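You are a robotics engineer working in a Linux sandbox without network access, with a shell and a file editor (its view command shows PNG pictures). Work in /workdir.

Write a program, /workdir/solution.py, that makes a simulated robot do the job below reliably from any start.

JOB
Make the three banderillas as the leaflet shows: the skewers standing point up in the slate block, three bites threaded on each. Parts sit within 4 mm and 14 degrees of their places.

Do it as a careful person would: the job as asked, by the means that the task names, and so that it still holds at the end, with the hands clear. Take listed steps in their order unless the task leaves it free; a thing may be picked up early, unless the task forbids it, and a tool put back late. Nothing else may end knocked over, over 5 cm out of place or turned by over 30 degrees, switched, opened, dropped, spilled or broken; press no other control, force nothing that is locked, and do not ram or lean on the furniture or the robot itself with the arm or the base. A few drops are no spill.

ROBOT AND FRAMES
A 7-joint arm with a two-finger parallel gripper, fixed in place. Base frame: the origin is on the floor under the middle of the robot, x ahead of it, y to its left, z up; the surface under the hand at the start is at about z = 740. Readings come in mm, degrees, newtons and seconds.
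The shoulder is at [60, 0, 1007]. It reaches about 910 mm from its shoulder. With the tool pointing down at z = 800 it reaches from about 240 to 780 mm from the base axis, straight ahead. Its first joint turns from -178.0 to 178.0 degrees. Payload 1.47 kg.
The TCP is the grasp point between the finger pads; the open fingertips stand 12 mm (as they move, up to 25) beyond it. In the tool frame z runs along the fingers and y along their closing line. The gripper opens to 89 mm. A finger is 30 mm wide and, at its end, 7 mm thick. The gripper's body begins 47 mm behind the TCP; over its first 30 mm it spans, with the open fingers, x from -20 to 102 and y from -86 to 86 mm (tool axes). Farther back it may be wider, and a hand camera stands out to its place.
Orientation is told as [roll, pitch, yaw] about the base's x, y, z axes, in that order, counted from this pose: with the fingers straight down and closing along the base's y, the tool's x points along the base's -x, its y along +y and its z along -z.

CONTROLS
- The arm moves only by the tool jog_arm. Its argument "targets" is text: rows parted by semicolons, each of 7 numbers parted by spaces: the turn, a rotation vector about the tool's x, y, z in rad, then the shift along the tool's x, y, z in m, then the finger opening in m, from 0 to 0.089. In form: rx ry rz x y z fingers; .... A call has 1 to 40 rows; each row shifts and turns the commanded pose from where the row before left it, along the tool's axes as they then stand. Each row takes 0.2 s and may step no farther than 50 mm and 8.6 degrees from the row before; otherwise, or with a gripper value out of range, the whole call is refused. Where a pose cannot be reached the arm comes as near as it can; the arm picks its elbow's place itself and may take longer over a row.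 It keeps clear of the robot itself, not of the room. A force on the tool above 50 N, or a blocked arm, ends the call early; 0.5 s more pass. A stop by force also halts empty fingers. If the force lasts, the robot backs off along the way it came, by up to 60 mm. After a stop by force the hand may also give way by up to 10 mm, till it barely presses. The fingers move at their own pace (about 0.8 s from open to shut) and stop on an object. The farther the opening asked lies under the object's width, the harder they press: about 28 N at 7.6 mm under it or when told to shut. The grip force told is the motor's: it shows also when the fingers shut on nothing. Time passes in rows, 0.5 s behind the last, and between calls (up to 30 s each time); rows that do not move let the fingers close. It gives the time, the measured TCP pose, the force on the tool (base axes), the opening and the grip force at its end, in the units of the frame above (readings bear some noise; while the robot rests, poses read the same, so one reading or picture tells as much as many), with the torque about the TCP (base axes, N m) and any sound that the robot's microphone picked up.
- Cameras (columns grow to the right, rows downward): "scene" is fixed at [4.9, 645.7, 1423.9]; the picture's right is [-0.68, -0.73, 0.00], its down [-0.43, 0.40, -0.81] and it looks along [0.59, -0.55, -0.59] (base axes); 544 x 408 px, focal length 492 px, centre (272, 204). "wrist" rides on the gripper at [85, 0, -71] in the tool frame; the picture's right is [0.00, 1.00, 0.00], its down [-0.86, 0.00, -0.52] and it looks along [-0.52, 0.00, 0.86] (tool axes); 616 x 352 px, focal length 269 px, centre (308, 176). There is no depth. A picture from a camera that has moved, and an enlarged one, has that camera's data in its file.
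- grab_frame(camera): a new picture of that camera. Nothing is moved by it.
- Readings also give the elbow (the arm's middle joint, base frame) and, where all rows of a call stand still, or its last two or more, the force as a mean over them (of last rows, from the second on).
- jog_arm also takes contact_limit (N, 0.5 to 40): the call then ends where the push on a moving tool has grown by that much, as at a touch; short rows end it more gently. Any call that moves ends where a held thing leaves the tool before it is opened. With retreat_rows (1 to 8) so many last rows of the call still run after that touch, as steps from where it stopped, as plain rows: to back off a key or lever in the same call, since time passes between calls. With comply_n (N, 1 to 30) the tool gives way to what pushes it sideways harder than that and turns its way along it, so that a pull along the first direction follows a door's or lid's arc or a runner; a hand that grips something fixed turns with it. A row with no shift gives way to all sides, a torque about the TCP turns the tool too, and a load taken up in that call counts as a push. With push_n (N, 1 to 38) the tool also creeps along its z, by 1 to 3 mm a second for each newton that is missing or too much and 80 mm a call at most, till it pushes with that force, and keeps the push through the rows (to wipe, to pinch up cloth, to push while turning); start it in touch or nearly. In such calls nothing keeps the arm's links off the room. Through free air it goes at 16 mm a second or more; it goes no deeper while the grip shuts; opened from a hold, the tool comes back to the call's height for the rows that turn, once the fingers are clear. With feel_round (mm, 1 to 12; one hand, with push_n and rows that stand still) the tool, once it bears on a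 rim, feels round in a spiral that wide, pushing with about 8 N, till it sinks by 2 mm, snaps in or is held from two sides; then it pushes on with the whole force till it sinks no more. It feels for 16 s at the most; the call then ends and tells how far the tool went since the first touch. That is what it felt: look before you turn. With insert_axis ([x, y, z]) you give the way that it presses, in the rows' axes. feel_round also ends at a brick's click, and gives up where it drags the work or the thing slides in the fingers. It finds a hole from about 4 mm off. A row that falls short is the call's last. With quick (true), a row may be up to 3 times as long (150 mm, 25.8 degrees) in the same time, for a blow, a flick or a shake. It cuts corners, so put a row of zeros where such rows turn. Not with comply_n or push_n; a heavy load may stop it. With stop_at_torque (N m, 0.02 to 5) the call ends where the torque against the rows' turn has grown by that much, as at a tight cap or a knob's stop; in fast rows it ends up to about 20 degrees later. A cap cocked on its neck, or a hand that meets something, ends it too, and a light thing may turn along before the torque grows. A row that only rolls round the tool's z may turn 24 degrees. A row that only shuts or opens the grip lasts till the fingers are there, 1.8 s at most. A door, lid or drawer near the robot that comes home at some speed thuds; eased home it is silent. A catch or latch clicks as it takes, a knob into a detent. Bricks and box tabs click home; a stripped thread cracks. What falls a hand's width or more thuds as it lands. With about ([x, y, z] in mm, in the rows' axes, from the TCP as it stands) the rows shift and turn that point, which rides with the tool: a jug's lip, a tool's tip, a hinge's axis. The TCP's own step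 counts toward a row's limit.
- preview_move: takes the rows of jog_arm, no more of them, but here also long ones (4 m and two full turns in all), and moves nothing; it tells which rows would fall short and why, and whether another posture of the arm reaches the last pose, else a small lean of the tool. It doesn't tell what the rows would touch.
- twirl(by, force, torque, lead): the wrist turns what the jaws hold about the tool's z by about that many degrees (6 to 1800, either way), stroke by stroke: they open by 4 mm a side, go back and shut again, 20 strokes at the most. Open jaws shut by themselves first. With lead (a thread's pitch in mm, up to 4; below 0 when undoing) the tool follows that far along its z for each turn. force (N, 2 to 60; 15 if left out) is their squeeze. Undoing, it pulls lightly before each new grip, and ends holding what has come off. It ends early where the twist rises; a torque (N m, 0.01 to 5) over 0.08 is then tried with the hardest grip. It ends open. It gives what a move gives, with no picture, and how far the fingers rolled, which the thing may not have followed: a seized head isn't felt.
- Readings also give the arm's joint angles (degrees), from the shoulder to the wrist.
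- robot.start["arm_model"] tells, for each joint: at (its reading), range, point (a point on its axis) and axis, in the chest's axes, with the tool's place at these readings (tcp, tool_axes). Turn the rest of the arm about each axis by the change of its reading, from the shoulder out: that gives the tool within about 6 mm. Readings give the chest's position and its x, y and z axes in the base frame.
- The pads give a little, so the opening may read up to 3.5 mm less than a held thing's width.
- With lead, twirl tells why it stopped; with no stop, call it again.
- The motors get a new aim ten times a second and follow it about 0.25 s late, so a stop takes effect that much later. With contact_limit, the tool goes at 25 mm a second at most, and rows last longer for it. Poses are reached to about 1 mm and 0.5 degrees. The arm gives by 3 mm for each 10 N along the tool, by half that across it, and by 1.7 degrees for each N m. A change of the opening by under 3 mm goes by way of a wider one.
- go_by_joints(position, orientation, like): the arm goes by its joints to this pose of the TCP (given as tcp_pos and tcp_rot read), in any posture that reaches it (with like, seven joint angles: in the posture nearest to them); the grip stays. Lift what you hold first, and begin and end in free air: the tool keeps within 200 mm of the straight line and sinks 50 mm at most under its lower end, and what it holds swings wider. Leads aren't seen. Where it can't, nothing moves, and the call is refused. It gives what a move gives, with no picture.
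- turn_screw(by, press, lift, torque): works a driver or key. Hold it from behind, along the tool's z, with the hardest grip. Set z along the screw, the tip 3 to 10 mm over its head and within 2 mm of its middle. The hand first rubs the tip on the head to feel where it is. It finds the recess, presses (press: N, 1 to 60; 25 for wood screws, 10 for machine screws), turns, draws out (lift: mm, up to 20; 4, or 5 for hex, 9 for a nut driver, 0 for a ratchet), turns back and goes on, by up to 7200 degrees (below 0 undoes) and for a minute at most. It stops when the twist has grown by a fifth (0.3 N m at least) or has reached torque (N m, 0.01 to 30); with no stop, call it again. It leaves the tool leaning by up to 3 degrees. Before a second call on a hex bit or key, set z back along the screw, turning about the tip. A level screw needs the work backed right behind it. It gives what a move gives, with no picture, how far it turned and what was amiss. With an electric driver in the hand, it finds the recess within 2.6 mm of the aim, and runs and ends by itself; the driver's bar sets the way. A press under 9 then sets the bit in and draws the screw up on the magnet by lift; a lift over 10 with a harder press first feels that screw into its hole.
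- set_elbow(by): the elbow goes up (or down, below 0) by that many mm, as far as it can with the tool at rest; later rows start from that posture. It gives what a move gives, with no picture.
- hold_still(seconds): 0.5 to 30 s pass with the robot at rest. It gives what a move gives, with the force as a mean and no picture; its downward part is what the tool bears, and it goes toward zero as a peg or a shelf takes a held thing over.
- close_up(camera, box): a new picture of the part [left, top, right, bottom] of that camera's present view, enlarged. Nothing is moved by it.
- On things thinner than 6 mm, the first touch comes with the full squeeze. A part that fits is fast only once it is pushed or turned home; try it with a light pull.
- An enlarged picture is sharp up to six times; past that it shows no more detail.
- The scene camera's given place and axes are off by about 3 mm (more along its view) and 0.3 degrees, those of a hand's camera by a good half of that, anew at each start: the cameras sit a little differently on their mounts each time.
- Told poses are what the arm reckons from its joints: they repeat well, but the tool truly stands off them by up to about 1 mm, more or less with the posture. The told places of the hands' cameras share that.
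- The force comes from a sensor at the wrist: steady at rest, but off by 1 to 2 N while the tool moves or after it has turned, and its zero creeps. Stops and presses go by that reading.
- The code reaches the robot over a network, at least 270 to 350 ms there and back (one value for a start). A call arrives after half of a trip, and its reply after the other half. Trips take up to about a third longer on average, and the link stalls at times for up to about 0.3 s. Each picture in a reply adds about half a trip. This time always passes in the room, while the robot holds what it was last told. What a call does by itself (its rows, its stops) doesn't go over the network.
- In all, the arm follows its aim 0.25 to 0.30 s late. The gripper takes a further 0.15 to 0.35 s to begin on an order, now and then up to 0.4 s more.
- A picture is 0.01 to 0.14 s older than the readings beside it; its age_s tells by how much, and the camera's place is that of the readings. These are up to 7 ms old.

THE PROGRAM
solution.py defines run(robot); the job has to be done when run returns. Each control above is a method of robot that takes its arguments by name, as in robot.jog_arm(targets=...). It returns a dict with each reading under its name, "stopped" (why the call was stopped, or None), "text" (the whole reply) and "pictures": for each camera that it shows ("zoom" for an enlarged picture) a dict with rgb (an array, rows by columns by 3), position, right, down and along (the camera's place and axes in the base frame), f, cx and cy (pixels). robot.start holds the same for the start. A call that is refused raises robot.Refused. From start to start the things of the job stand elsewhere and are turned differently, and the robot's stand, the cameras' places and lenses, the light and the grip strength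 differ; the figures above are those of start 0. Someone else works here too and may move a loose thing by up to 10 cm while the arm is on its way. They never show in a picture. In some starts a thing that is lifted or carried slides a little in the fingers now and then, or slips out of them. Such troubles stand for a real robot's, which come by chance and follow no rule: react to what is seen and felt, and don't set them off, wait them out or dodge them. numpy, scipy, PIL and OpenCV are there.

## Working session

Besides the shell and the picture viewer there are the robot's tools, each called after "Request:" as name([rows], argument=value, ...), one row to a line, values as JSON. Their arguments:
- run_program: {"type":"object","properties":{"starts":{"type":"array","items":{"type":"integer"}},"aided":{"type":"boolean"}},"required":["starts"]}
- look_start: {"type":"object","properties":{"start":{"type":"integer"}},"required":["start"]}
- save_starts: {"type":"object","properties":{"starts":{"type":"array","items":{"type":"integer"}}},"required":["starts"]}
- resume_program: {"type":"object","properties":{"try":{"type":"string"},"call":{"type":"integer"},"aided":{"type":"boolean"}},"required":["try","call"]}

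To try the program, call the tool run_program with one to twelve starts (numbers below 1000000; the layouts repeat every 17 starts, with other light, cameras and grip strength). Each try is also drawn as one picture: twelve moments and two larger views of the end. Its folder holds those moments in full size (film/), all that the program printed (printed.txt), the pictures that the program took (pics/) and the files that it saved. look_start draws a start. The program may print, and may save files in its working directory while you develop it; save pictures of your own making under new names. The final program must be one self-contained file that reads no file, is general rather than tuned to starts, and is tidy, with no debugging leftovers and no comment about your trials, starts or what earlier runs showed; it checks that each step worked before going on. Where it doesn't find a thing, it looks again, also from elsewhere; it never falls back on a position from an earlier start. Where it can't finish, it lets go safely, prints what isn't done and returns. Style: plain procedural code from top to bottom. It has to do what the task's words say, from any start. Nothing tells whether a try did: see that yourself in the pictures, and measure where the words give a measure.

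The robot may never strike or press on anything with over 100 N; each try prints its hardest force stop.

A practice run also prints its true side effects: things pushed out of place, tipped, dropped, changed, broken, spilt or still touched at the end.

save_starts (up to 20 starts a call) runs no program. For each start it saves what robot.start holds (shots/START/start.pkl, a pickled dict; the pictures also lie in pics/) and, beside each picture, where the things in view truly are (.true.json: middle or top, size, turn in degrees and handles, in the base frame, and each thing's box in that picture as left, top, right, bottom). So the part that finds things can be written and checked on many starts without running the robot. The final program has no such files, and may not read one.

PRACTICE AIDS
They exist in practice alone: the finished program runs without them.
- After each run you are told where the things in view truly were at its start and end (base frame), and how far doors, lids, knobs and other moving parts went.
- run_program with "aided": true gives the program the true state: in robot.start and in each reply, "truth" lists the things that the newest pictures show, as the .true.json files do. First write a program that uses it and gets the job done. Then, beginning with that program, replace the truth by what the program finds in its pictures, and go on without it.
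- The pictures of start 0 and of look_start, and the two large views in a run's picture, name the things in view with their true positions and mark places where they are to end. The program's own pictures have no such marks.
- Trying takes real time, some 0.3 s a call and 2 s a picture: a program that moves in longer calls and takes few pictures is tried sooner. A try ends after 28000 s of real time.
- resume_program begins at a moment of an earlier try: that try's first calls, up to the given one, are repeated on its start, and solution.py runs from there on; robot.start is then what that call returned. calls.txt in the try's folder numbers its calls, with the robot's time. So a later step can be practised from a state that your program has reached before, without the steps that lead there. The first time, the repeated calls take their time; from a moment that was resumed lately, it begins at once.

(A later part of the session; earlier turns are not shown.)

```bash
cd /workdir; ls; ls dev src keep; wc -l src/*; cat src/a_head.py
```

```text
dev
keep
mont.py
pics
runs
shots
solution.py
src
start0
t1.py
dev:
__pycache__
build.py
cal.py
ed.py
exp_head.py
fake.py
held.py
held2.py
jj.py
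lib0.py
odd.sh
p1.py
p2.py
p3.py
p4.py
p5.py
p6.py
plan1.py
prog.py
q1.py
q2.py
q3.py
q4.py
q5.py
q6.py
q7.py
rec.py
reg.py
rv.py
slides.py
tr.sh
trace_.py
tru.py
v1.py
v2.py
v3.py
wrap.py

keep:
v1.py
v2.py

src:
a_head.py
b_see.py
c_arm.py
d_plan.py
e_task.py
  204 src/a_head.py
  352 src/b_see.py
  271 src/c_arm.py
  190 src/d_plan.py
  422 src/e_task.py
 1439 total
"""Make three banderillas: stand the skewers in the slate block and thread three bites on each.

Lengths are in mm and angles in degrees, in the base frame unless a comment says otherwise.
A thing is a dict of its kind, its middle p and its axes R, with z along its hole or shaft.
The middle of a skewer is that of its handle.
"""
import itertools

import cv2
import numpy as np
from scipy.spatial import cKDTree
from scipy.spatial.transform import Rotation

# The leaflet's steps: what goes to the block's three holes, layer by layer.
LAYERS = [
    ("skewer", "skewer", "skewer"),
    ("cheese", "chorizo", "cheese"),
    ("pepper", "onion", "pepper"),
    ("green olive", "black olive", "green olive"),
]
PARTS = [kind for layer in LAYERS for kind in layer]

TABLE = 740.0
HOLE_PITCH, HOLE_DEPTH = 80.0, 20.0
POINT = 106.0  # from the middle of a skewer's handle to its point
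HOVER = 40.0  # how far over a grip the hand comes and goes

SIZE = {
    "skewer": (12, 12, 36),
    "cheese": (21.8, 21.8, 20),
    "chorizo": (27.7, 27.7, 18),
    "pepper": (27.6, 27.6, 21),
    "onion": (23, 23, 19),
    "green olive": (22.4, 22.4, 26),
    "black olive": (20.3, 20.3, 23),
    "slate": (250, 68, 32),
    "board": (190, 130, 10),
    "leaflet": (193, 420, 265),
}
SQUARE = ("skewer", "cheese", "slate", "board", "leaflet")
BARREL_END = {"pepper": 0.70, "onion": 0.78, "green olive": 0.74, "black olive": 0.76}

# Radius and depth of the edges that show in each bite's hole.
HOLE_RIMS = {
    "cheese": [(2.3, 0)],
    "chorizo": [(2.2, 1.3)],
    "pepper": [(2.4, 1.5), (3.8, 0)],
    "onion": [(2.2, 1.4)],
    "green olive": [(2.9, 1.5), (4.3, 0)],
    "black olive": [(2.7, 1.5), (4.2, 0)],
}

# Ranges of hue and saturation in log colour ratios, with the light's cast taken out.
COLOUR = {
    "skewer": (60, 72, 0.28, 0.65),
    "cheese": (69, 86, 0.36, 0.80),
    "chorizo": (5, 32, 0.52, 0.85),
    "pepper": (3, 28, 0.85, 2.50),
    "onion": (62, 95, 0.11, 0.30),
    "green olive": (84, 102, 0.45, 1.80),
    "black olive": (-25, 20, 0.09, 0.30),
    "slate": (-180, 180, 0.0, 0.09),
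    "board": (-180, 180, 0.0, 0.17),
    "leaflet": (-180, 180, 0.0, 0.17),
    "fingers": (-180, 180, 0.0, 0.12),
    "wood": (32, 52, 0.17, 0.70),
}
WOOD_TONE = np.array([0.30, -0.30])

EYE = np.eye(3)
UP = EYE[2]
DOWNWARD = np.diag([-1.0, 1.0, -1.0])  # the tool's axes at zero roll, pitch and yaw
SHOULDER = np.array([60.0, 0.0, 1007.0])
JOINT_RANGE = np.array([[-165, 165], [-105, 108], [-100, 100], [36, 165], [-150, 150], [-82, 165],
                        [-165, 165]])

# Boxes round the hand on the tool's +y side: palm, body, side box, camera, its stalk, wrist.
HAND_BOXES = [((-27, 0, -85), (27, 54, -45)), ((-40, 0, -160), (40, 54, -85)),
              ((-56, 0, -135), (-25, 20, -82)), ((66, 0, -100), (108, 17, -54)),
              ((25, 0, -135), (80, 10, -72)), ((-46, 0, -290), (46, 46, -150))]

# The part of the table that is searched, as a grid of cells.
CELL = 2.0
GRID = np.dstack(np.meshgrid(np.arange(200, 1000, CELL), np.arange(-600, 800, CELL)))

S = {}  # the robot, its last readings and what is known about the table


# ---------------------------------------------------------------- geometry

def length(v):
    return np.linalg.norm(v, axis=-1)


def unit(v):
    return v / np.maximum(length(v), 1e-9)[..., None]


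def turn(vector):
    """The rotation about a vector by its length in degrees."""
    return cv2.Rodrigues(np.radians(np.asarray(vector, float)))[0]


def turn_vector(R):
    return Rotation.from_matrix(R).as_rotvec(degrees=True)


def heading(v):
    return np.degrees(np.arctan2(v[1], v[0]))


def tool_axes(yaw, tilt, roll=0.0):
    """A tilt under zero puts the camera on top, with the fingers pointing against the yaw."""
    return turn([0, 0, yaw]) @ turn([0, -tilt, 0]) @ turn([roll, 0, 0]) @ DOWNWARD


def thing(kind, p, R):
    return {"kind": kind, "p": np.asarray(p, float), "R": R}


def carried(held, p, R):
    """Where a thing given in the tool frame is with the tool at p, R."""
    return thing(held["kind"], p + R @ held["p"], R @ held["R"])


def in_tool(part, p, R):
    return thing(part["kind"], (part["p"] - p) @ R, R.T @ part["R"])


def corners(low, high):
    return np.array(list(itertools.product(*zip(low, high))), float)


def circle(radius, z, count=24):
    a = np.linspace(0, 2 * np.pi, count, endpoint=False)
    return np.column_stack([radius * np.cos(a), radius * np.sin(a), np.full(count, z)])


def rectangle(x, y, z, step):
    ends = np.array([[x, y, z], [-x, y, z], [-x, -y, z], [x, -y, z], [x, y, z]])
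    return np.vstack([np.linspace(a, b, int(length(b - a) / step) + 1, endpoint=False)
                      for a, b in zip(ends, ends[1:])])


def convex_pieces(kind):
    """Points on the surface of each convex piece of a kind of thing, in its own frame."""
    x, y, z = np.array(SIZE[kind]) / 2
    levels = np.linspace(-1, 1, 9)
    if kind == "leaflet":
        rings = [rectangle(x * (1 - t) / 2, y, z * t, 20) for t in np.linspace(-1, 1, 14)]
    elif kind in ("slate", "board"):
        rings = [rectangle(x, y, -z, 50), rectangle(x, y, z, 4)]
    elif kind in SQUARE:
        rings = [rectangle(x, y, z * t, 5) for t in levels]
    elif kind == "chorizo":
        rings = [circle(x, (z - 1.3) * t) for t in levels] + [circle(x - 1.3, h) for h in (-z, z)]
    else:
        taper = 1 - BARREL_END[kind] ** 2
        rings = [circle(x * np.sqrt(1 - taper * t * t), z * t) for t in levels]
    pieces = [np.vstack(rings)]
    if kind == "skewer":
        shaft = [circle(1.5, h, 8) for h in np.linspace(z, POINT - 9, 14)]
        pieces.append(np.vstack(shaft + [circle(0.4, POINT, 8)]))
    return pieces


PIECES = {kind: convex_pieces(kind) for kind in SIZE}


def pieces_of(item):
    return [item["p"] + piece @ item["R"].T for piece in item.get("pieces") or PIECES[item["kind"]]]


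def points_of(items):
    return np.vstack([np.empty((0, 3))] + [piece for item in items for piece in pieces_of(item)])


def ground(points, margin=0.0):
    """The height of the table, a board or the block under these points."""
    height = np.full(np.shape(points)[:-1], TABLE)
    for slab in S["boards"] + [S["slate"]] if S["slate"] else S["boards"]:
        half = np.array(SIZE[slab["kind"]]) / 2
        over = (abs((points - slab["p"]) @ slab["R"])[..., :2] < half[:2] + margin).all(-1)
        height = np.where(over, TABLE + 2 * half[2], height)
    return height


def fingertip(opening):
    """How far the fingertips stand beyond the TCP; they swing on 55 mm links."""
    return np.sqrt(55.0 ** 2 - (opening / 2 - 8.9) ** 2) - 30.0


def finger_boxes(inner, outer):
    """Boxes round the finger on the tool's +y side as it moves between two openings."""
    tip, near, far = fingertip(inner), inner / 2, outer / 2
    return [((-15, near, tip - 45), (15, far + 7, tip)),
            ((-9, near + 7, tip - 50), (9, far + 14, tip - 9)),
            ((-17, near + 2, tip - 64), (17, far + 20, tip - 42)),
            ((-16, 8, -75), (16, far + 43, tip - 56))]


def both_sides(boxes):
    return [corners(*box) * [1, side, 1] for box in boxes for side in (1, -1)]
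```

```bash
cd /workdir; cat src/b_see.py
```

```text
# ---------------------------------------------------------------- pictures

def make_view(picture):
    """A picture as log colour ratios and log brightness, with its camera and the fingers' mask."""
    logs = np.log(cv2.GaussianBlur(np.asarray(picture["rgb"], np.float32), (0, 0), 0.8) + 8)
    tone = np.dstack([logs[..., 0] - logs[..., 1], logs[..., 2] - logs[..., 1], logs.mean(-1)])
    wood = (tone[..., 0] > 0.18) & (tone[..., 0] < 0.6) & (tone[..., 2] > 3.7)
    usual = np.median(tone[wood][::7] if wood.any() else tone[0], axis=0)
    if S["cast"] is None:
        S["cast"] = usual[:2] - WOOD_TONE
    view = {
        "tone": tone - np.float32([*S["cast"], usual[2]]),
        "at": np.array(picture["position"]) + S["R"] @ S["camera shift"],
        "axes": unit(np.array([picture["right"], picture["down"], picture["along"]])).T,
        "f": picture["f"],
        "centre": np.array([picture["cx"], picture["cy"]]) - 0.5,
    }
    fingers = both_sides(finger_boxes(S["width"], S["width"]))
    view["free"] = 1 - silhouette(view, [{"p": S["p"], "R": S["R"], "pieces": fingers}], 1)
    return view


def unmasked(view):
    return dict(view, free=np.ones_like(view["free"]))


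def project(view, points):
    """The pixels of points and their depths."""
    local = (points - view["at"]) @ view["axes"]
    depth = np.maximum(local[..., 2], 1.0)
    return view["centre"] + view["f"] * local[..., :2] / depth[..., None], depth


def sample(view, image, points):
    """The image's values where the points show; zero outside it."""
    pixels = project(view, points)[0].astype(np.float32)
    values = cv2.remap(image, pixels.reshape(len(pixels), -1, 2), None, cv2.INTER_LINEAR)
    return values.reshape(points.shape[:-1] + image.shape[2:])


def silhouette(view, items, grow=0):
    mask = np.zeros(view["tone"].shape[:2], np.float32)
    for item in items:
        for piece in pieces_of(item):
            pixels, depth = project(view, piece)
            if (depth > 15).any():
                cv2.fillConvexPoly(mask, cv2.convexHull(np.int32(pixels[depth > 15].round())), 1)
    return cv2.dilate(mask, np.ones((2 * grow + 1, 2 * grow + 1), np.uint8))


def at_height(view, point, z):
    """The point of height z that shows at the same pixel."""
    return view["at"] + (point - view["at"]) * (z - view["at"][2]) / (point[2] - view["at"][2])


def grid_at(z):
    return np.dstack([GRID, np.full(GRID.shape[:2], z)])


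def likeness(kind, tone):
    """From 0 to 1: how well tones match a kind's colour, which deepens in the shade."""
    hue_low, hue_high, pale, deep = COLOUR[kind]
    hue = np.degrees(np.arctan2(-tone[..., 1], tone[..., 0]))
    saturation = np.hypot(tone[..., 0], tone[..., 1])
    off = np.hypot(np.radians(hue - np.clip(hue, hue_low, hue_high)) * saturation,
                   np.maximum(pale - saturation, 0)) / (0.03 + 0.06 * pale)
    return np.exp(-off ** 2 - (np.maximum(saturation / deep - 1, 0) / 0.35) ** 2)


# ---------------------------------------------------------------- fitting shapes to pictures

def outline(view, item):
    """Points along a thing's outline as the camera sees it, and the outward directions there."""
    count = 64 if item["kind"] in PARTS else 160
    points, normals = [], []
    for piece in pieces_of(item):
        rays = unit(piece - view["at"])
        ahead = unit(rays.max(0) + rays.min(0))
        right = unit(np.cross(view["axes"][:, 1], ahead))
        flat = rays @ np.array([right, np.cross(ahead, right)]).T / (rays @ ahead)[:, None]
        first = cv2.convexHull(np.float32(flat * 1000), returnPoints=False)[:, 0]
        second = np.roll(first, -1)
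        way = np.r_[0, np.cumsum(length(rays[second] - rays[first]))]
        stops = (np.arange(count) + 0.5) / count * way[-1]
        side = np.searchsorted(way, stops) - 1
        share = ((stops - way[side]) / np.diff(way)[side])[:, None]
        points.append(piece[first[side]] * (1 - share) + piece[second[side]] * share)
        normals.append(unit(np.cross(rays[second[side]], rays[first[side]])))
    return np.vstack(points), np.vstack(normals)


def abruptness(slope, gap):
    """The size of the steps along lines of tone, less the even shading found a gap to each side."""
    here, beside = slope[:, gap:-gap], (slope[:, :-2 * gap] + slope[:, 2 * gap:]) / 2
    return np.minimum(length(here), length(here - beside))


def find_edges(view, item, reach):
    """Seek a thing's edge within reach of its outline.

    Gives the outline's visible points and directions, the edge's offsets, their weights and the
    size of a pixel there.
    """
    points, normals = outline(view, item)
    pixel = project(view, points)[1] / view["f"]
    step = np.maximum(0.8 * pixel, reach / 10)
    offsets = np.arange(-13, 14) * step[:, None]
    lines = points[:, None] + offsets[..., None] * normals[:, None]
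    tone = sample(view, view["tone"], lines)
    free = sample(view, view["free"], lines) > 0.99
    like = likeness(item["kind"], tone)
    slope = (tone[:, 2:] - tone[:, :-2]) * [2.5, 2, 1] * (free[:, 2:] & free[:, :-2])[..., None]
    contrast = abruptness(slope, 2)
    inside, outside = (like[:, :-6] + like[:, 1:-5]) / 2, (like[:, 5:-1] + like[:, 6:]) / 2
    offsets = offsets[:, 3:-3]
    score = np.sqrt(contrast) * (0.3 + inside) * (1.3 - outside)
    score *= np.exp(-0.5 * (offsets / np.maximum(reach, 2 * pixel)[:, None]) ** 2)
    peaks = (contrast[:, 1:-1] >= contrast[:, :-2]) & (contrast[:, 1:-1] >= contrast[:, 2:])
    rows, best = np.arange(len(points)), np.argmax(score[:, 1:-1] * peaks, axis=1) + 1
    before, peak, after = (contrast[rows, best + k] for k in (-1, 0, 1))
    between = np.clip((after - before) / (2 * (2 * peak - before - after) + 1e-6), -0.5, 0.5)
    weight = np.clip((peak - 0.04) / 0.12, 0, 1) * (0.5 + 0.5 * inside[rows, best])
    found = points, normals, offsets[rows, best] + between * step, weight, pixel
    return [values[free[:, 11:16].all(1)] for values in found]


def fit(views, item, spread, frame=EYE, reaches=(5, 4, 3, 2, 1.2, 0.8)):
    """Move a thing till its outline lies on the pictures' edges.

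    spread tells how far it may shift along and turn about the frame's axes. The result's "match",
    from 0 to 1, tells how much of its outline was found.
    """
    spread = np.array(spread, float)
    moved, fitted = np.zeros(6), dict(item)
    for reach in reaches:
        edges = zip(*(find_edges(view, fitted, reach) for view in views))
        points, normals, offsets, weight, pixel = (np.concatenate(values) for values in edges)
        if len(points) < 16:
            return dict(item, match=0.0)
        slope = np.hstack([normals @ frame, np.radians(np.cross(points - fitted["p"], normals)) @ frame])
        slope *= spread
        change = np.zeros(6)
        for scale in (1.0, 0.5, 0.3, 0.3):
            misfit = (offsets - slope @ change) / np.maximum(scale * reach, 0.6 * pixel)
            weighted = slope.T * weight / (1 + misfit ** 2) ** 2 / (0.3 + pixel ** 2)
            change = np.linalg.solve(weighted @ slope + np.eye(6), weighted @ offsets - moved)
        moved += change
        fitted["p"] = item["p"] + frame @ (moved * spread)[:3]
        fitted["R"] = turn(frame @ (moved * spread)[3:]) @ item["R"]
    misfit = (offsets - slope @ change) / np.maximum(0.8 if item["kind"] in BARREL_END else 0.5, pixel)
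    fitted["match"] = float(np.sum(weight * np.exp(-misfit ** 2)) / max(len(points), 45))
    return fitted


def presence(view, item, step=2.5, least=0.8):
    """How much more of a thing's colour shows a step inside its outline than a step outside.

    None if less than the least share of it is in view.
    """
    points, normals = outline(view, item)
    points, normals = points[:64], normals[:64]
    free = sample(view, view["free"], points) > 0.99
    if free.mean() < least:
        return None
    inside, outside = (likeness(item["kind"], sample(view, view["tone"], points + k * normals))
                       for k in (-step, step))
    return float(np.mean((inside - outside)[free]))


def sharpness(view, item):
    """From 0 to 1: how much of a thing's outline lies on sharp edges, whatever their colours."""
    points, normals = outline(view, item)
    offsets = np.linspace(-1, 1, 17)
    lines = points[:, None] + offsets[:, None] * normals[:, None]
    tone = sample(view, view["tone"], lines)
    free = (sample(view, view["free"], lines[:, 4:-4]) > 0.99).all(1)
    step = abruptness(tone[:, 2:] - tone[:, :-2], 3) * np.exp(0.6 * np.minimum(tone[:, 4:-4, 2], 0))
    sharp = step ** 2 / (step ** 2 + 0.05 ** 2) * np.exp(-0.5 * (offsets[4:-4] / 0.3) ** 2)
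    return float(sharp.max(1)[free].sum() / max(free.sum(), 20))


def find_hole(view, part, reach):
    """The middle of a bite's hole on the end toward the camera, and how plain it is (0 to 1)."""
    side = np.sign((view["at"] - part["p"]) @ part["R"][:, 2])
    end = SIZE[part["kind"]][2] / 2
    span = np.arange(-reach, reach + 0.01, 0.2)
    shifts = np.array([(x, y, 0) for x in span for y in span])
    radial = circle(0.35, 0)
    plain = []
    for radius, depth in HOLE_RIMS[part["kind"]]:
        rim = shifts[:, None] + circle(radius, side * (end - depth))
        steps = []
        for way in (radial, np.cross(UP, radial)):
            one, other = (sample(view, view["tone"], part["p"] + (rim + k * way) @ part["R"].T)
                          for k in (-1, 1))
            steps.append(length(one - other) ** 2)
        across, along = steps
        plain.append(np.mean((across - along) / (across + along + 0.005), axis=1))
    plain = np.mean(plain, axis=0)
    best = np.argmax(plain)
    return part["p"] + part["R"] @ (shifts[best] + UP * side * end), float(plain[best])


def resting(kind, view, spot, base, yaw, lean):
    """A part that shows at a spot, leans so far from upright and has its lowest point at base."""
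    R = turn([0, 0, yaw]) @ turn([0, lean, 0])
    lowest = points_of([thing(kind, [0, 0, 0], R)])[:, 2].min()
    return thing(kind, at_height(view, spot, base - lowest), R)


def lying_skewers(view, spot, base):
    """Guesses at a skewer whose handle shows at a spot: level, or with one end propped up."""
    for lean in (90, 84, 78, 72, 65, 58, 98, 108):
        start = resting("skewer", view, spot, base, 0, lean)
        outward, _, upward = start["R"][:, 2]
        shafts = np.stack([circle(r * outward, r * upward, 360) for r in range(6, 100, 3)], axis=1)
        yaw = np.argmax(likeness("skewer", sample(view, view["tone"], start["p"] + shafts)).mean(1))
        for along in (-8, 0, 8) if lean == 90 else (0,):
            yield resting("skewer", view, spot + turn([0, 0, yaw])[:, 0] * along, base, yaw, lean)


def oddness(part):
    """How unlikely a pose is: floating, sunk into a board or the block, or propped up."""
    points = points_of([part])
    foot = points[points[:, 2] < points[:, 2].min() + 0.5].mean(0)
    floating = abs(foot[2] - ground(foot, SIZE[part["kind"]][0] / 4)) > 1
    sunk = (ground(points, -5) - points[:, 2]).max() > 4
    return 0.5 * floating + 0.15 * sunk + 0.08 * (0.01 < abs(part["R"][2, 2]) < 0.99)


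def identify(view, kind, spot):
    """The pose in which a part of this kind best explains what shows at a spot."""
    guesses = []
    for base in {float(ground(spot, margin)) for margin in (-12, 12)}:
        standing = (0, 30, 60) if kind in SQUARE else (0,)
        guesses += [resting(kind, view, spot, base, yaw, 0) for yaw in standing]
        if kind == "skewer":
            guesses += lying_skewers(view, spot, base)
        else:
            guesses += [resting(kind, view, spot, base, yaw, 90) for yaw in range(0, 180, 30)]
    fits = [fit([view], guess, (8, 8, 0, 0, 0, 30)) for guess in guesses]
    for part in fits:
        part["merit"] = (part["match"] + (presence(view, part) or 0)) / 2 - oddness(part)
        if kind != "skewer" and abs(unit(view["at"] - part["p"]) @ part["R"][:, 2]) > 0.45:
            part["merit"] += 0.8 * (find_hole(view, part, 1.6)[1] - 0.4)
    return max(fits, key=lambda part: part["merit"])


def camera_error(view):
    """How far the camera sits from its told place (tool frame), from where the fingertips show.

    None if they do not show plainly.
    """
    view, half, tip = unmasked(view), S["width"] / 2, fingertip(S["width"])
    finger = np.vstack([circle(radius, half + y)[:, [0, 2, 1]] + [x, 0, z]
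                        for y, radius in ((0, 2), (2, 3), (7, 3))
                        for x in (-12, 12) for z in (tip - 3, tip - 42)])
    fingers = dict(thing("fingers", S["p"], S["R"]), pieces=[finger, finger * [1, -1, 1]])
    guesses = [dict(fingers, p=S["p"] + view["axes"] @ shift)
               for shift in itertools.product(range(-4, 5), range(-4, 5, 2), range(-6, 7, 3))]
    fits = [fit([view], guess, (3, 3, 3, 0, 0, 0), reaches=(1.2, 0.8, 0.6, 0.5)) for guess in guesses]
    seen = max(fits, key=lambda fitted: sharpness(view, fitted))
    return (S["p"] - seen["p"]) @ S["R"] if sharpness(view, seen) > 0.6 else None


def table_map(views, z, measure):
    """The mean over the views of a measure of tone on each cell at height z; zero if unseen."""
    cells = grid_at(z)
    seen = [sample(view, view["free"] * (1 - silhouette(view, S["leaflet"])), cells) for view in views]
    total = sum(free * sample(view, np.float32(measure(view["tone"])), cells)
                for view, free in zip(views, seen))
    return total / np.maximum(sum(seen), 1)


def best_rectangle(evidence, size, yaws, open_back=False):
    """Score, middle and yaw of the rectangle with most evidence inside it and least round it."""
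    coarse = cv2.blur(evidence, (3, 3))[::2, ::2]
    half, rim = np.array(size[:2]) / 2, 14
    span = np.arange(-52, 53) * 2 * CELL
    cells = np.dstack(np.meshgrid(span, span))
    found = []
    for yaw in yaws:
        local = cells @ turn([0, 0, yaw])[:2, :2]
        beyond = (abs(local) - half).max(-1)
        inside, around = beyond < 0, (beyond > 0) & (beyond < rim)
        if open_back:
            around &= local[..., 0] < 0
        kernel = np.float32(0.6 * inside / inside.sum() - 0.4 * around / around.sum())
        scores = cv2.filter2D(coarse, -1, kernel, borderType=cv2.BORDER_CONSTANT)
        _, score, _, (column, row) = cv2.minMaxLoc(scores)
        found.append((score, GRID[2 * row, 2 * column], yaw))
    return max(found, key=lambda entry: entry[0])


def find_slabs(views, kind, most):
    """The slate block or the boards in these views."""
    def measure(tone):
        bright = tone[..., 2] > 0.42
        return 2 * likeness(kind, tone) * (bright if kind == "board" else ~bright) - 1

    size, slabs = SIZE[kind], []
    evidence = table_map(views, TABLE + size[2], measure)
    for _ in range(most + 2):
        score, middle, yaw = best_rectangle(evidence, size, range(0, 180, 4))
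        if score < 0.3 or len(slabs) == most:
            break
        slab = thing(kind, [*middle, TABLE + size[2] / 2], turn([0, 0, yaw]))
        slab = fit(views, slab, (15, 15, 0, 0, 0, 10), reaches=(14, 10, 6, 4, 2, 1.5))
        local = (grid_at(0) - slab["p"]) @ slab["R"]
        evidence[(abs(local[..., :2]) < np.array(size[:2]) / 2).all(-1)] = -1
        if slab["match"] > 0.35:
            slabs.append(slab)
    return slabs


def find_leaflet(views):
    """The leaflet's stand, from the long edge on which it meets the table."""
    evidence = table_map(views, TABLE, lambda tone: 2 * likeness("leaflet", tone) - 1)
    depth, width, height = SIZE["leaflet"]
    score, middle, yaw = best_rectangle(evidence, (24, width), range(-30, 31), open_back=True)
    if score < 0.5:
        return []
    R = turn([0, 0, yaw])
    stand = thing("leaflet", [*middle, TABLE + height / 2] + R[:, 0] * (depth / 2 - 12), R)
    return [fit(views, stand, (6, 10, 0, 0, 0, 1), reaches=(12, 8, 5, 3))]


def likely_spots(view, kinds, known):
    """Spots with the colour and size of a part that no known thing explains, best first.

    Each comes with the kinds that it might be.
    """
    cells = grid_at(TABLE + 12)
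    unexplained = view["free"] * (1 - silhouette(view, known, 2))
    blobs = []
    for kind in kinds:
        like = likeness(kind, view["tone"]) * unexplained
        if kind == "black olive":
            like *= view["tone"][..., 2] < -0.1
        like = sample(view, np.float32(like), cells)
        blur = SIZE[kind][0] / CELL / 4
        blobs.append(cv2.GaussianBlur(like, (0, 0), blur) - cv2.GaussianBlur(like, (0, 0), 4 * blur))
    seen = cv2.erode(sample(view, view["free"], cells), np.ones((11, 11), np.uint8))
    best = np.max(blobs, axis=0)
    peaks = (best == cv2.dilate(best, np.ones((15, 15), np.uint8))) & (best * seen > 0.22)
    spots = []
    for cell in sorted(zip(*np.nonzero(peaks)), key=lambda cell: -best[cell]):
        ranked = sorted(((blob[cell], kind) for kind, blob in zip(kinds, blobs)), reverse=True)
        spots.append((cells[cell], [kind for strength, kind in ranked if strength > 0.1]))
    return spots
```

```bash
cd /workdir; cat src/c_arm.py src/d_plan.py
```

```text
# ---------------------------------------------------------------- the arm

def spin(angle):
    """Rotations about z by angles in radians."""
    c, s, zero = np.cos(angle), np.sin(angle), np.zeros_like(angle)
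    rows = np.stack([c, -s, zero, s, c, zero, zero, zero, zero + 1], -1)
    return rows.reshape(np.shape(angle) + (3, 3))


def arm_pose(joints):
    """The TCP, the tool's axes, the elbow and the wrist at these joint angles."""
    q, twist = np.radians(joints), turn([90, 0, 0])
    upper = spin(q[0]) @ twist.T @ spin(q[1]) @ twist @ spin(q[2])
    fore = upper @ twist @ spin(np.pi - q[3])
    hand = fore @ twist @ spin(q[4]) @ twist @ spin(q[5])
    R = hand @ twist.T @ spin(q[6])
    elbow = SHOULDER + upper @ [52.5, 0, 293]
    wrist = elbow + fore @ [77.5, -342.5, 0]
    return wrist + 76 * hand[..., 0] + 247 * R[..., 2], R, elbow, wrist


def strain(joints):
    """How awkward postures are: elbow swung out, arm stretched or folded, wrist near its limits."""
    _, _, q3, q4, q5, q6, q7 = np.moveaxis(joints, -1, 0)
    excess = [(60 - q4) / 20, (q4 - 140) / 20, (abs(q5) - 80) / 60, -q6 / 80, (q6 - 135) / 30,
              (abs(q7) - 115) / 50]
    return abs(q3) / 40 + abs(q5) / 400 + np.sum(np.maximum(excess, 0) ** 2, axis=0)


def solve_arm(p, R, like=None):
    """The least strained joint angles for a pose of the tool, or those most like others, or None."""
    twist = turn([90, 0, 0])
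    q7 = np.radians(np.arange(*JOINT_RANGE[6]))
    hand = R @ spin(-q7) @ twist
    to_shoulder = np.einsum("nji,nj->ni", hand, SHOULDER - p + 247 * R[:, 2] + 76 * hand[:, :, 0])
    upper, fore = np.hypot(52.5, 293), np.hypot(77.5, 342.5)
    cosine = (upper ** 2 + fore ** 2 - length(to_shoulder) ** 2) / (2 * upper * fore)
    bend = np.arccos(np.clip(cosine, -1, 1)) - np.arctan2(52.5, 293) - np.arctan2(77.5, 342.5)
    in_forearm = [-77.5, 342.5, 0] - spin(-bend) @ [52.5, 293, 0]
    sine = to_shoulder[:, 2] / in_forearm[:, 0]
    real = (abs(cosine) < 1) & (abs(sine) < 1)
    q7, hand, to_shoulder, bend, in_forearm = (
        values[real] for values in (q7, hand, to_shoulder, bend, in_forearm))
    postures = []
    for q5 in (np.arcsin(sine[real]), np.pi - np.arcsin(sine[real])):
        q6 = (np.arctan2(-in_forearm[:, 1], in_forearm[:, 0] * np.cos(q5))
              - np.arctan2(to_shoulder[:, 1], to_shoulder[:, 0]))
        arm = hand @ spin(-q6) @ twist.T @ spin(-q5) @ twist.T @ spin(-bend) @ twist.T
        side = np.where(arm[:, 2, 0] < 0, 1, -1)
        postures.append(np.column_stack([
            np.arctan2(side * arm[:, 1, 2], side * arm[:, 0, 2]),
            side * np.arccos(np.clip(arm[:, 2, 2], -1, 1)),
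            np.arctan2(side * arm[:, 2, 1], -side * arm[:, 2, 0]), np.pi - bend, q5, q6, q7]))
    postures = (np.degrees(np.vstack(postures)) + 180) % 360 - 180
    postures = postures[((postures > JOINT_RANGE[:, 0]) & (postures < JOINT_RANGE[:, 1])).all(1)]
    cost = strain(postures) if like is None else strain(postures) + length(postures - like) / 10
    return postures[np.argmin(cost)] if len(postures) else None


def postures_along(poses):
    """The postures in which the robot will pass these poses: it moves its joints least."""
    joints = S["joints"]
    for p, R in poses:
        for _ in range(3):
            places, axes = arm_pose((joints + 0.1 * np.eye(8, 7)).T)[:2]
            errors = np.hstack([np.degrees(p - places) / 1000, turn_vector(R @ axes.swapaxes(1, 2))])
            slope = (errors[7] - errors[:7]) / 0.1
            joints = joints + slope @ np.linalg.solve(slope.T @ slope + 1e-4 * np.eye(6), errors[7])
        yield joints


def note(reply):
    S.update(p=np.array(reply["tcp_pos"], float), joints=np.array(reply["joint angles"], float),
             R=Rotation.from_euler("xyz", reply["tcp_rot"], degrees=True).as_matrix() @ DOWNWARD,
             width=reply["width"])


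def send_rows(rows, options):
    """One call of jog_arm. False if it was refused or stopped."""
    text = ";".join(" ".join("%.6f" % value for value in row) for row in rows)
    try:
        reply = S["robot"].jog_arm(targets=text, **options)
    except S["robot"].Refused:
        return False
    note(reply)
    return not reply["stopped"]


def jog(poses, step=40.0, **options):
    """Move straight from pose to pose, by at most step a row. False if the robot stopped early."""
    rows, (p, R) = [], S["aim"]
    for next_p, next_R in poses + poses[-1:]:
        swing = turn_vector(R.T @ next_R)
        count = int(max(length(next_p - p) / step, length(swing) / 8)) + 1
        for k in range(count):
            shift = (next_p - p) @ R @ turn(swing * k / count) / count
            rows.append([*np.radians(swing) / count, *shift / 1000, S["opening"] / 1000])
        p, R = next_p, next_R
    for first in range(0, len(rows), 40):
        if not send_rows(rows[first:first + 40], options):
            S["aim"] = S["p"], S["R"]
            return False
    # The joints' play shows in each reading, so the readings correct the aim only by half.
    miss, twist = S["p"] - p, turn_vector(S["R"] @ R.T)
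    arrived = length(miss) < 6 and length(twist) < 6
    share = 0.5 if arrived else 1.0
    S["aim"] = p + share * miss, turn(share * twist) @ R
    return arrived


def rise(by):
    p, R = S["aim"]
    return jog([(p + UP * by, R)], step=15)


def set_fingers(opening):
    S["opening"] = opening
    jog([S["aim"]])


def take_posture(joints):
    """Let the robot find its own way to these joint angles; for free air only."""
    p, R = arm_pose(joints)[:2]
    angles = Rotation.from_matrix(R @ DOWNWARD).as_euler("xyz", degrees=True)
    try:
        note(S["robot"].go_by_joints(position=p.tolist(), orientation=angles.tolist(),
                                     like=joints.tolist()))
    except S["robot"].Refused:
        return False
    S["aim"] = S["p"], S["R"]
    return True


# ---------------------------------------------------------------- keeping clear of things

def seat_of(layer, hole):
    """A part of the given layer as it is to sit at one of the block's holes."""
    heights = [SIZE[kinds[hole]][2] for kinds in LAYERS[:layer + 1]]
    above = SIZE["slate"][2] / 2 - HOLE_DEPTH + sum(heights) - heights[-1] / 2
    slate = S["slate"]
    return thing(LAYERS[layer][hole], slate["p"] + slate["R"] @ [(hole - 1) * HOLE_PITCH, 0, above],
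                 slate["R"])


def seated_parts():
    return [seat_of(layer, hole) for hole in range(3) for layer in range(S["built"][hole])]


def obstacles(without=None, extra=()):
    """Points on everything that stands on the table."""
    parts = [part for part in S["loose"] + seated_parts()
             if without is None or length(part["p"] - without["p"]) > 1]
    clouds = [points_of([S["slate"]] + S["boards"] + parts + list(extra))]
    clouds += [stand["p"] + 1.05 * (points_of([stand]) - stand["p"]) for stand in S["leaflet"]]
    return cKDTree(np.vstack(clouds))


def hand_clearance(p, R, inner, outer, around):
    """How far the hand is from the obstacles, with the fingers anywhere between two openings."""
    boxes = np.array(finger_boxes(inner, outer) + HAND_BOXES, float)
    outermost = p + np.vstack(both_sides(boxes)) @ R.T
    above = outermost[:, 2] - ground(outermost)
    if above[:16].min() < 0.5 or above[32:].min() < 6:
        return 0.0
    local = (around.data[around.query_ball_point(p - 110 * R[:, 2], 225)] - p) @ R
    local[:, 1] = abs(local[:, 1])
    gaps = np.maximum(np.maximum(boxes[:, None, 0] - local, local - boxes[:, None, 1]), 0)
    return float(np.sqrt(np.einsum("bpi,bpi->bp", gaps, gaps).min(initial=900)))


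def arm_clearance(joints, around):
    p, R, elbow, wrist = arm_pose(joints)
    spine = np.vstack([np.linspace(elbow, wrist, 9), np.linspace(wrist, p - 247 * R[:, 2], 3)])
    return min(around.query(spine)[0].min(), spine[:, 2].min() - TABLE) - 75


def reach(p, R, around):
    """Joint angles for a pose that keep the arm off the obstacles, or None."""
    joints = solve_arm(p, R)
    return joints if joints is not None and arm_clearance(joints, around) > 0 else None


def room_at(joints, around):
    """The clearance of the hand, what it holds and the arm in a posture."""
    p, R = arm_pose(joints)[:2]
    gaps = [hand_clearance(p, R, *sorted([S["width"], S["opening"]]), around),
            arm_clearance(joints, around) + 20, p[2] - TABLE - 30]
    if S["held"]:
        points = points_of([carried(S["held"], p, R)])[::5]
        gaps += [around.query(points)[0].min(), points[:, 2].min() - TABLE]
    return min(gaps)


def postures_between(first, last):
    """Postures along the straight way between two, close enough to check each for room."""
    poses = [arm_pose(joints) for joints in np.linspace(first, last, 7)]
    stride = max(max(length(b[0] - a[0]) / 19, length(turn_vector(a[1].T @ b[1])) / 3.8)
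                 for a, b in zip(poses, poses[1:]))
    return np.linspace(first, last, 2 * int(3 * stride) + 3)[1:]


def postures_above(joints):
    """A posture and others that hold the tool ever higher and nearer to the robot."""
    p, R = arm_pose(joints)[:2]
    inward = (SHOULDER - p) * [1, 1, 0]
    postures = [joints]
    for lift, share in ((60, 0.0), (120, 0.05), (170, 0.2), (220, 0.7)):
        higher = p + UP * min(lift, max(TABLE + 340 - p[2], 0))
        raised = solve_arm(higher + unit(inward) * share * max(length(inward) - 420, 0), R,
                           postures[-1])
        if raised is not None:
            postures.append(raised)
    return postures


def follow_route(goal, dip):
    """Go to the pose of a posture: up, across and down, no higher than room demands."""
    p, R = arm_pose(goal)[:2]
    around = obstacles()

    def arm_stays_clear(poses):
        postures = postures_along(poses + [(p - UP * dip, R)])
        return all(arm_clearance(joints, around) > -15 for joints in postures)

    if length(p - S["p"]) < 15 and length(turn_vector(R.T @ S["R"])) < 15:
        return arm_stays_clear([]) and jog([(p, R)])
    margin = max(min(room_at(S["joints"], around), room_at(goal, around), 20) * 0.75, 0)
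    ups, downs = postures_above(S["joints"]), postures_above(goal)
    routes = [(i, [], j) for i in range(len(ups)) for j in range(len(downs))]
    routes += [(i, [rest_posture(p + S["p"])], j) for i, _, j in routes]
    for i, middle, j in sorted(routes, key=lambda route: route[0] + 9 * len(route[1]) + route[2]):
        stops = [ups[i]] + middle + [downs[j]]
        way = np.vstack([postures_between(a, b) for a, b in zip(stops, stops[1:])])
        if all(room_at(joints, around) >= margin for joints in [*ups[1:i + 1], *downs[:j], *way]):
            poses = [arm_pose(joints)[:2] for joints in [*ups[1:i + 1], *way[1::2], *downs[:j][::-1]]]
            if arm_stays_clear(poses):
                return jog(poses) and arm_stays_clear([])
    return False


def survey_posture(bearing, radius, height, tilt):
    p = SHOULDER * [1, 1, 0] + turn([0, 0, bearing]) @ [radius, 0, TABLE + height]
    return solve_arm(p, tool_axes(bearing + 180, tilt))


def rest_posture(toward):
    return survey_posture(heading(toward), 420, 320, -25)


def unwind():
    """Go high up, away from everything, and take an easy posture there."""
    rise(max(TABLE + 220 - S["p"][2], 0))
    joints = rest_posture(S["p"])
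    jog([(arm_pose(joints)[0], S["R"])])
    if not take_posture(joints):
        follow_route(joints, 0)


def travel(goal, dip=0.0):
    """Bring the tool to the pose of a posture, with room for the arm to sink by dip from there."""
    if follow_route(goal, dip):
        return True
    if S["held"] and not still_held():
        return False
    unwind()
    highest = postures_above(goal)[-1]
    if arm_pose(highest)[0][2] > TABLE + 250:
        take_posture(highest)
    return follow_route(goal, dip)


# ---------------------------------------------------------------- planning

def is_upright(part):
    return abs(part["R"][2, 2]) > 0.7


def grip_width(held):
    return SIZE[held["kind"]][2 if abs(held["R"][1, 2]) > 0.7 else 0]


def tool_for(held, goal):
    """The pose of the tool that brings a held part to a goal."""
    R = goal["R"] @ held["R"].T
    return goal["p"] - R @ held["p"], R


def entry_height(layer, hole):
    """How far over its seat a part is when it meets the hole or the skewer's point."""
    if layer == 0:
        return HOLE_DEPTH
    seat = seat_of(layer, hole)
    return seat_of(0, hole)["p"][2] + POINT - seat["p"][2] + SIZE[seat["kind"]][2] / 2


def seat_pose(held, layer, hole, yaw):
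    seat = seat_of(layer, hole)
    return tool_for(held, dict(seat, R=turn([0, 0, yaw]) @ seat["R"]))


def plan_seat(held, start_axes, layer, hole, around):
    """The best way to bring a held part to its seat, or None.

    "short" is how far over the seat the hand has to let go; the part slides the rest.
    """
    kind, axis, width = held["kind"], held["R"][:, 2], grip_width(held)
    if not (axis[0] > 0.2 and axis[2] < -0.1 and abs(axis[1]) < 0.35):
        return None
    most = 15 if kind in SQUARE else 25
    options = []
    for yaw in range(0, 360, 90 if kind in SQUARE else 15):
        p, R = seat_pose(held, layer, hole, yaw)
        low = reach(p, R, around)
        high = None if low is None else reach(p + UP * (entry_height(layer, hole) + 20), R, around)
        if high is None:
            continue
        for short in range(0, most, 2):
            room = hand_clearance(p + UP * short, R, width, width + 10, around)
            if room > 1.5:
                crosswise = abs(R[:, 1] @ S["slate"]["R"][:, 0])
                swing = length(turn_vector(R.T @ start_axes))
                cost = max(strain(low), strain(high)) + 1 - crosswise + swing / 400
                cost += short / 20 + 1 / room + (short > most - 5)
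                options.append({"cost": cost, "yaw": yaw, "short": short, "above": high})
                break
    return min(options, key=lambda option: option["cost"], default=None)


def hole_order(layer):
    """The order in which to serve the holes; skewers must not stand in the way of the next."""
    if layer > 0:
        return 0, 2, 1
    skewer = thing("skewer", [0, 0, 0], turn([0, 90, 0]))
    R = tool_axes(180, 25)
    held = in_tool(skewer, grip_position(skewer, R, 22, 0, True), R)

    def cost(order):
        standing = [seat_of(0, hole) for hole in order]
        plans = [plan_seat(held, R, 0, hole, obstacles(extra=standing[:k])) for k, hole in enumerate(order)]
        return sum(plan["cost"] if plan else 100 for plan in plans)

    return min(itertools.permutations(range(3)), key=cost)


def grip_point(part, direct):
    """A skewer on its way to the block is held by the handle's top, to leave the foot free."""
    along = 0 if part["kind"] != "skewer" else 20 if direct else 4
    return part["p"] + part["R"][:, 2] * along


def grip_position(part, R, opening, lift, direct):
    """The TCP with which the pads cover a part best without touching what it rests on."""
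    up_x, up_y, up_z = abs(R[2])
    depth = SIZE[part["kind"]][2 if is_upright(part) else 0] / 2 - 1 - lift - (opening / 2 + 7) * up_y
    even = min(depth / (up_x + up_z), 9)
    from_side = even + (15 - even) * max(1 - up_x / 0.4, 0)
    from_tip = min((depth - from_side * up_x) / up_z, 11)
    on_pad = [(from_side - 15) * np.sign(R[2, 0]), 0, fingertip(20) - from_tip]
    return grip_point(part, direct) - R @ on_pad


def grip_choices(part):
    """Cost, yaw, skew, tilt, roll and lift of each way to grip a part, and whether it is direct.

    A direct grip can take the part to its seat; the others can only move it to a better spot.
    With a skew the closing fingers turn the part by that much.
    """
    kind, upright = part["kind"], is_upright(part)
    facing = heading(part["R"][:, 0 if upright else 2])
    if kind == "skewer":
        sides, skews = (0, 180), (0, -15, 15, -30, 30, -45, 45)
    elif upright and kind not in SQUARE:
        sides, skews = range(0, 360, 15), (0,)
    else:
        sides, skews = (0, 90, 180, 270), (0, -12, 12, -24, 24)
    tilts = (25, 20, 15, 10, 0, -20, -30, -40, -50, -60)
    for side, skew, tilt, roll, lift in itertools.product(sides, skews, tilts, (0, -8, 8, -16, 16),
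                                                          (0,) if kind == "skewer" else (0, 5, 11)):
        cost = abs(skew) / 18 + abs(roll) / (4 if kind == "skewer" else 7) + lift / 4
        if upright:
            direct, ideal = tilt <= -20, -40
        else:
            direct, ideal = tilt >= 10 and side in ((180,) if kind == "skewer" else (0, 180)), 25
        if direct:
            yield cost + abs(tilt - ideal) / 25, facing + side, skew, tilt, roll, lift, True
        yield cost + 4 + abs(tilt) / 50, facing + side, skew, tilt, roll, lift, False


def plan_pick(part, around, layer=None, hole=None, moving=True):
    """The best grip on a part: a direct one if a seat is given, or one for moving it. None if none."""
    best = {"cost": 14.0}
    for cost, yaw, skew, tilt, roll, lift, direct in sorted(grip_choices(part)):
        if cost >= best["cost"]:
            break
        if not (layer is not None if direct else moving):
            continue
        R, pivot = tool_axes(yaw + skew, tilt, roll), grip_point(part, direct)
        cost += 1.5 * sum(length(spot - part["p"]) < 25 and length(turn_vector(R.T @ axes)) < 12
                          for spot, axes in S["misses"])
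        swept = [carried(in_tool(part, pivot, EYE), pivot, turn([0, 0, skew * share]))
                 for share in (0.2, 0.4, 0.6, 0.8, 1)]
        width = grip_width(in_tool(swept[-1], pivot, R))
        span = width + (30 if part["kind"] == "skewer" else 20) * np.tan(np.radians(abs(skew)))
        p = grip_position(part, R, span + 14, lift, direct)
        low = reach(p, R, around)
        high = None if low is None else reach(p + UP * HOVER, R, around)
        if high is None or cost + max(strain(low), strain(high)) >= best["cost"]:
            continue
        if skew and around.query(points_of(swept))[0].min() < 2.5:
            continue
        room, opening = max((min(hand_clearance(p, R, width, span + 2 * gap, around), gap), span + 2 * gap)
                            for gap in (2.5, 4, 7))
        if room < 1.5:
            continue
        cost += max(strain(low), strain(high)) + 4 / room
        held = in_tool(swept[-1], p, R)
        if part["kind"] != "skewer" and held["R"][0, 2] < 0:
            held["R"] = held["R"] @ turn([180, 0, 0])
        if direct and cost < best["cost"]:
            seat = plan_seat(held, R, layer, hole, around)
            cost += seat["cost"] / 2 if seat else 100
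        if cost < best["cost"]:
            best = {"cost": cost, "p": p, "R": R, "above": high, "opening": opening, "held": held,
                    "direct": direct}
    return best if "p" in best else None


def plan_parking(held, layer, hole):
    """A pose in which to put a held part down on free table, from where it can be taken on."""
    up = S["up in tool"] @ held["R"]
    if held["kind"] in SQUARE or abs(up[2]) > 0.7:
        up = up * (abs(up) == abs(up).max())
    else:
        up = up * [1, 1, 0]
    up = held["R"] @ unit(up)
    tilt, roll = np.degrees([-np.arcsin(up[0]), np.arctan2(up[1], -up[2])])
    around, options = obstacles(), []
    used = cv2.convexHull(np.float32(around.data[:, :2]))
    for radius, bearing, swing in itertools.product(range(400, 681, 40), range(-35, 61, 5),
                                                    (0, -45, 45, -90, 90)):
        R = tool_axes(bearing + 180 + swing, tilt, roll)
        p = SHOULDER + turn([0, 0, bearing])[:, 0] * radius
        points = points_of([carried(held, p, R)])
        drop = UP * (points[:, 2].min() - TABLE - 0.5)
        room = around.query(points[::5] - drop)[0].min()
        on_table = cv2.pointPolygonTest(used, tuple(p[:2]), True) > -20
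        if room > 25 and on_table and ground(points).max() == TABLE:
            options.append((abs(swing) / 90 + 150 / min(room, 90), p - drop, R))
    width = grip_width(held)
    for _, p, R in sorted(options, key=lambda option: option[0]):
        high = reach(p + UP * HOVER, R, around)
        shorts = [short for short in (0, 2, 4, 8, 14)
                  if high is not None and hand_clearance(p + UP * short, R, width, width + 14, around) > 8]
        if not shorts or strain(high) > 1.5 or reach(p, R, around) is None:
            continue
        onward = layer is None or plan_pick(carried(held, p, R), around, layer, hole, moving=False)
        if onward is True or onward and onward["cost"] < 3.5:
            return {"p": p + UP * shorts[0], "R": R, "above": high}
    return None
```

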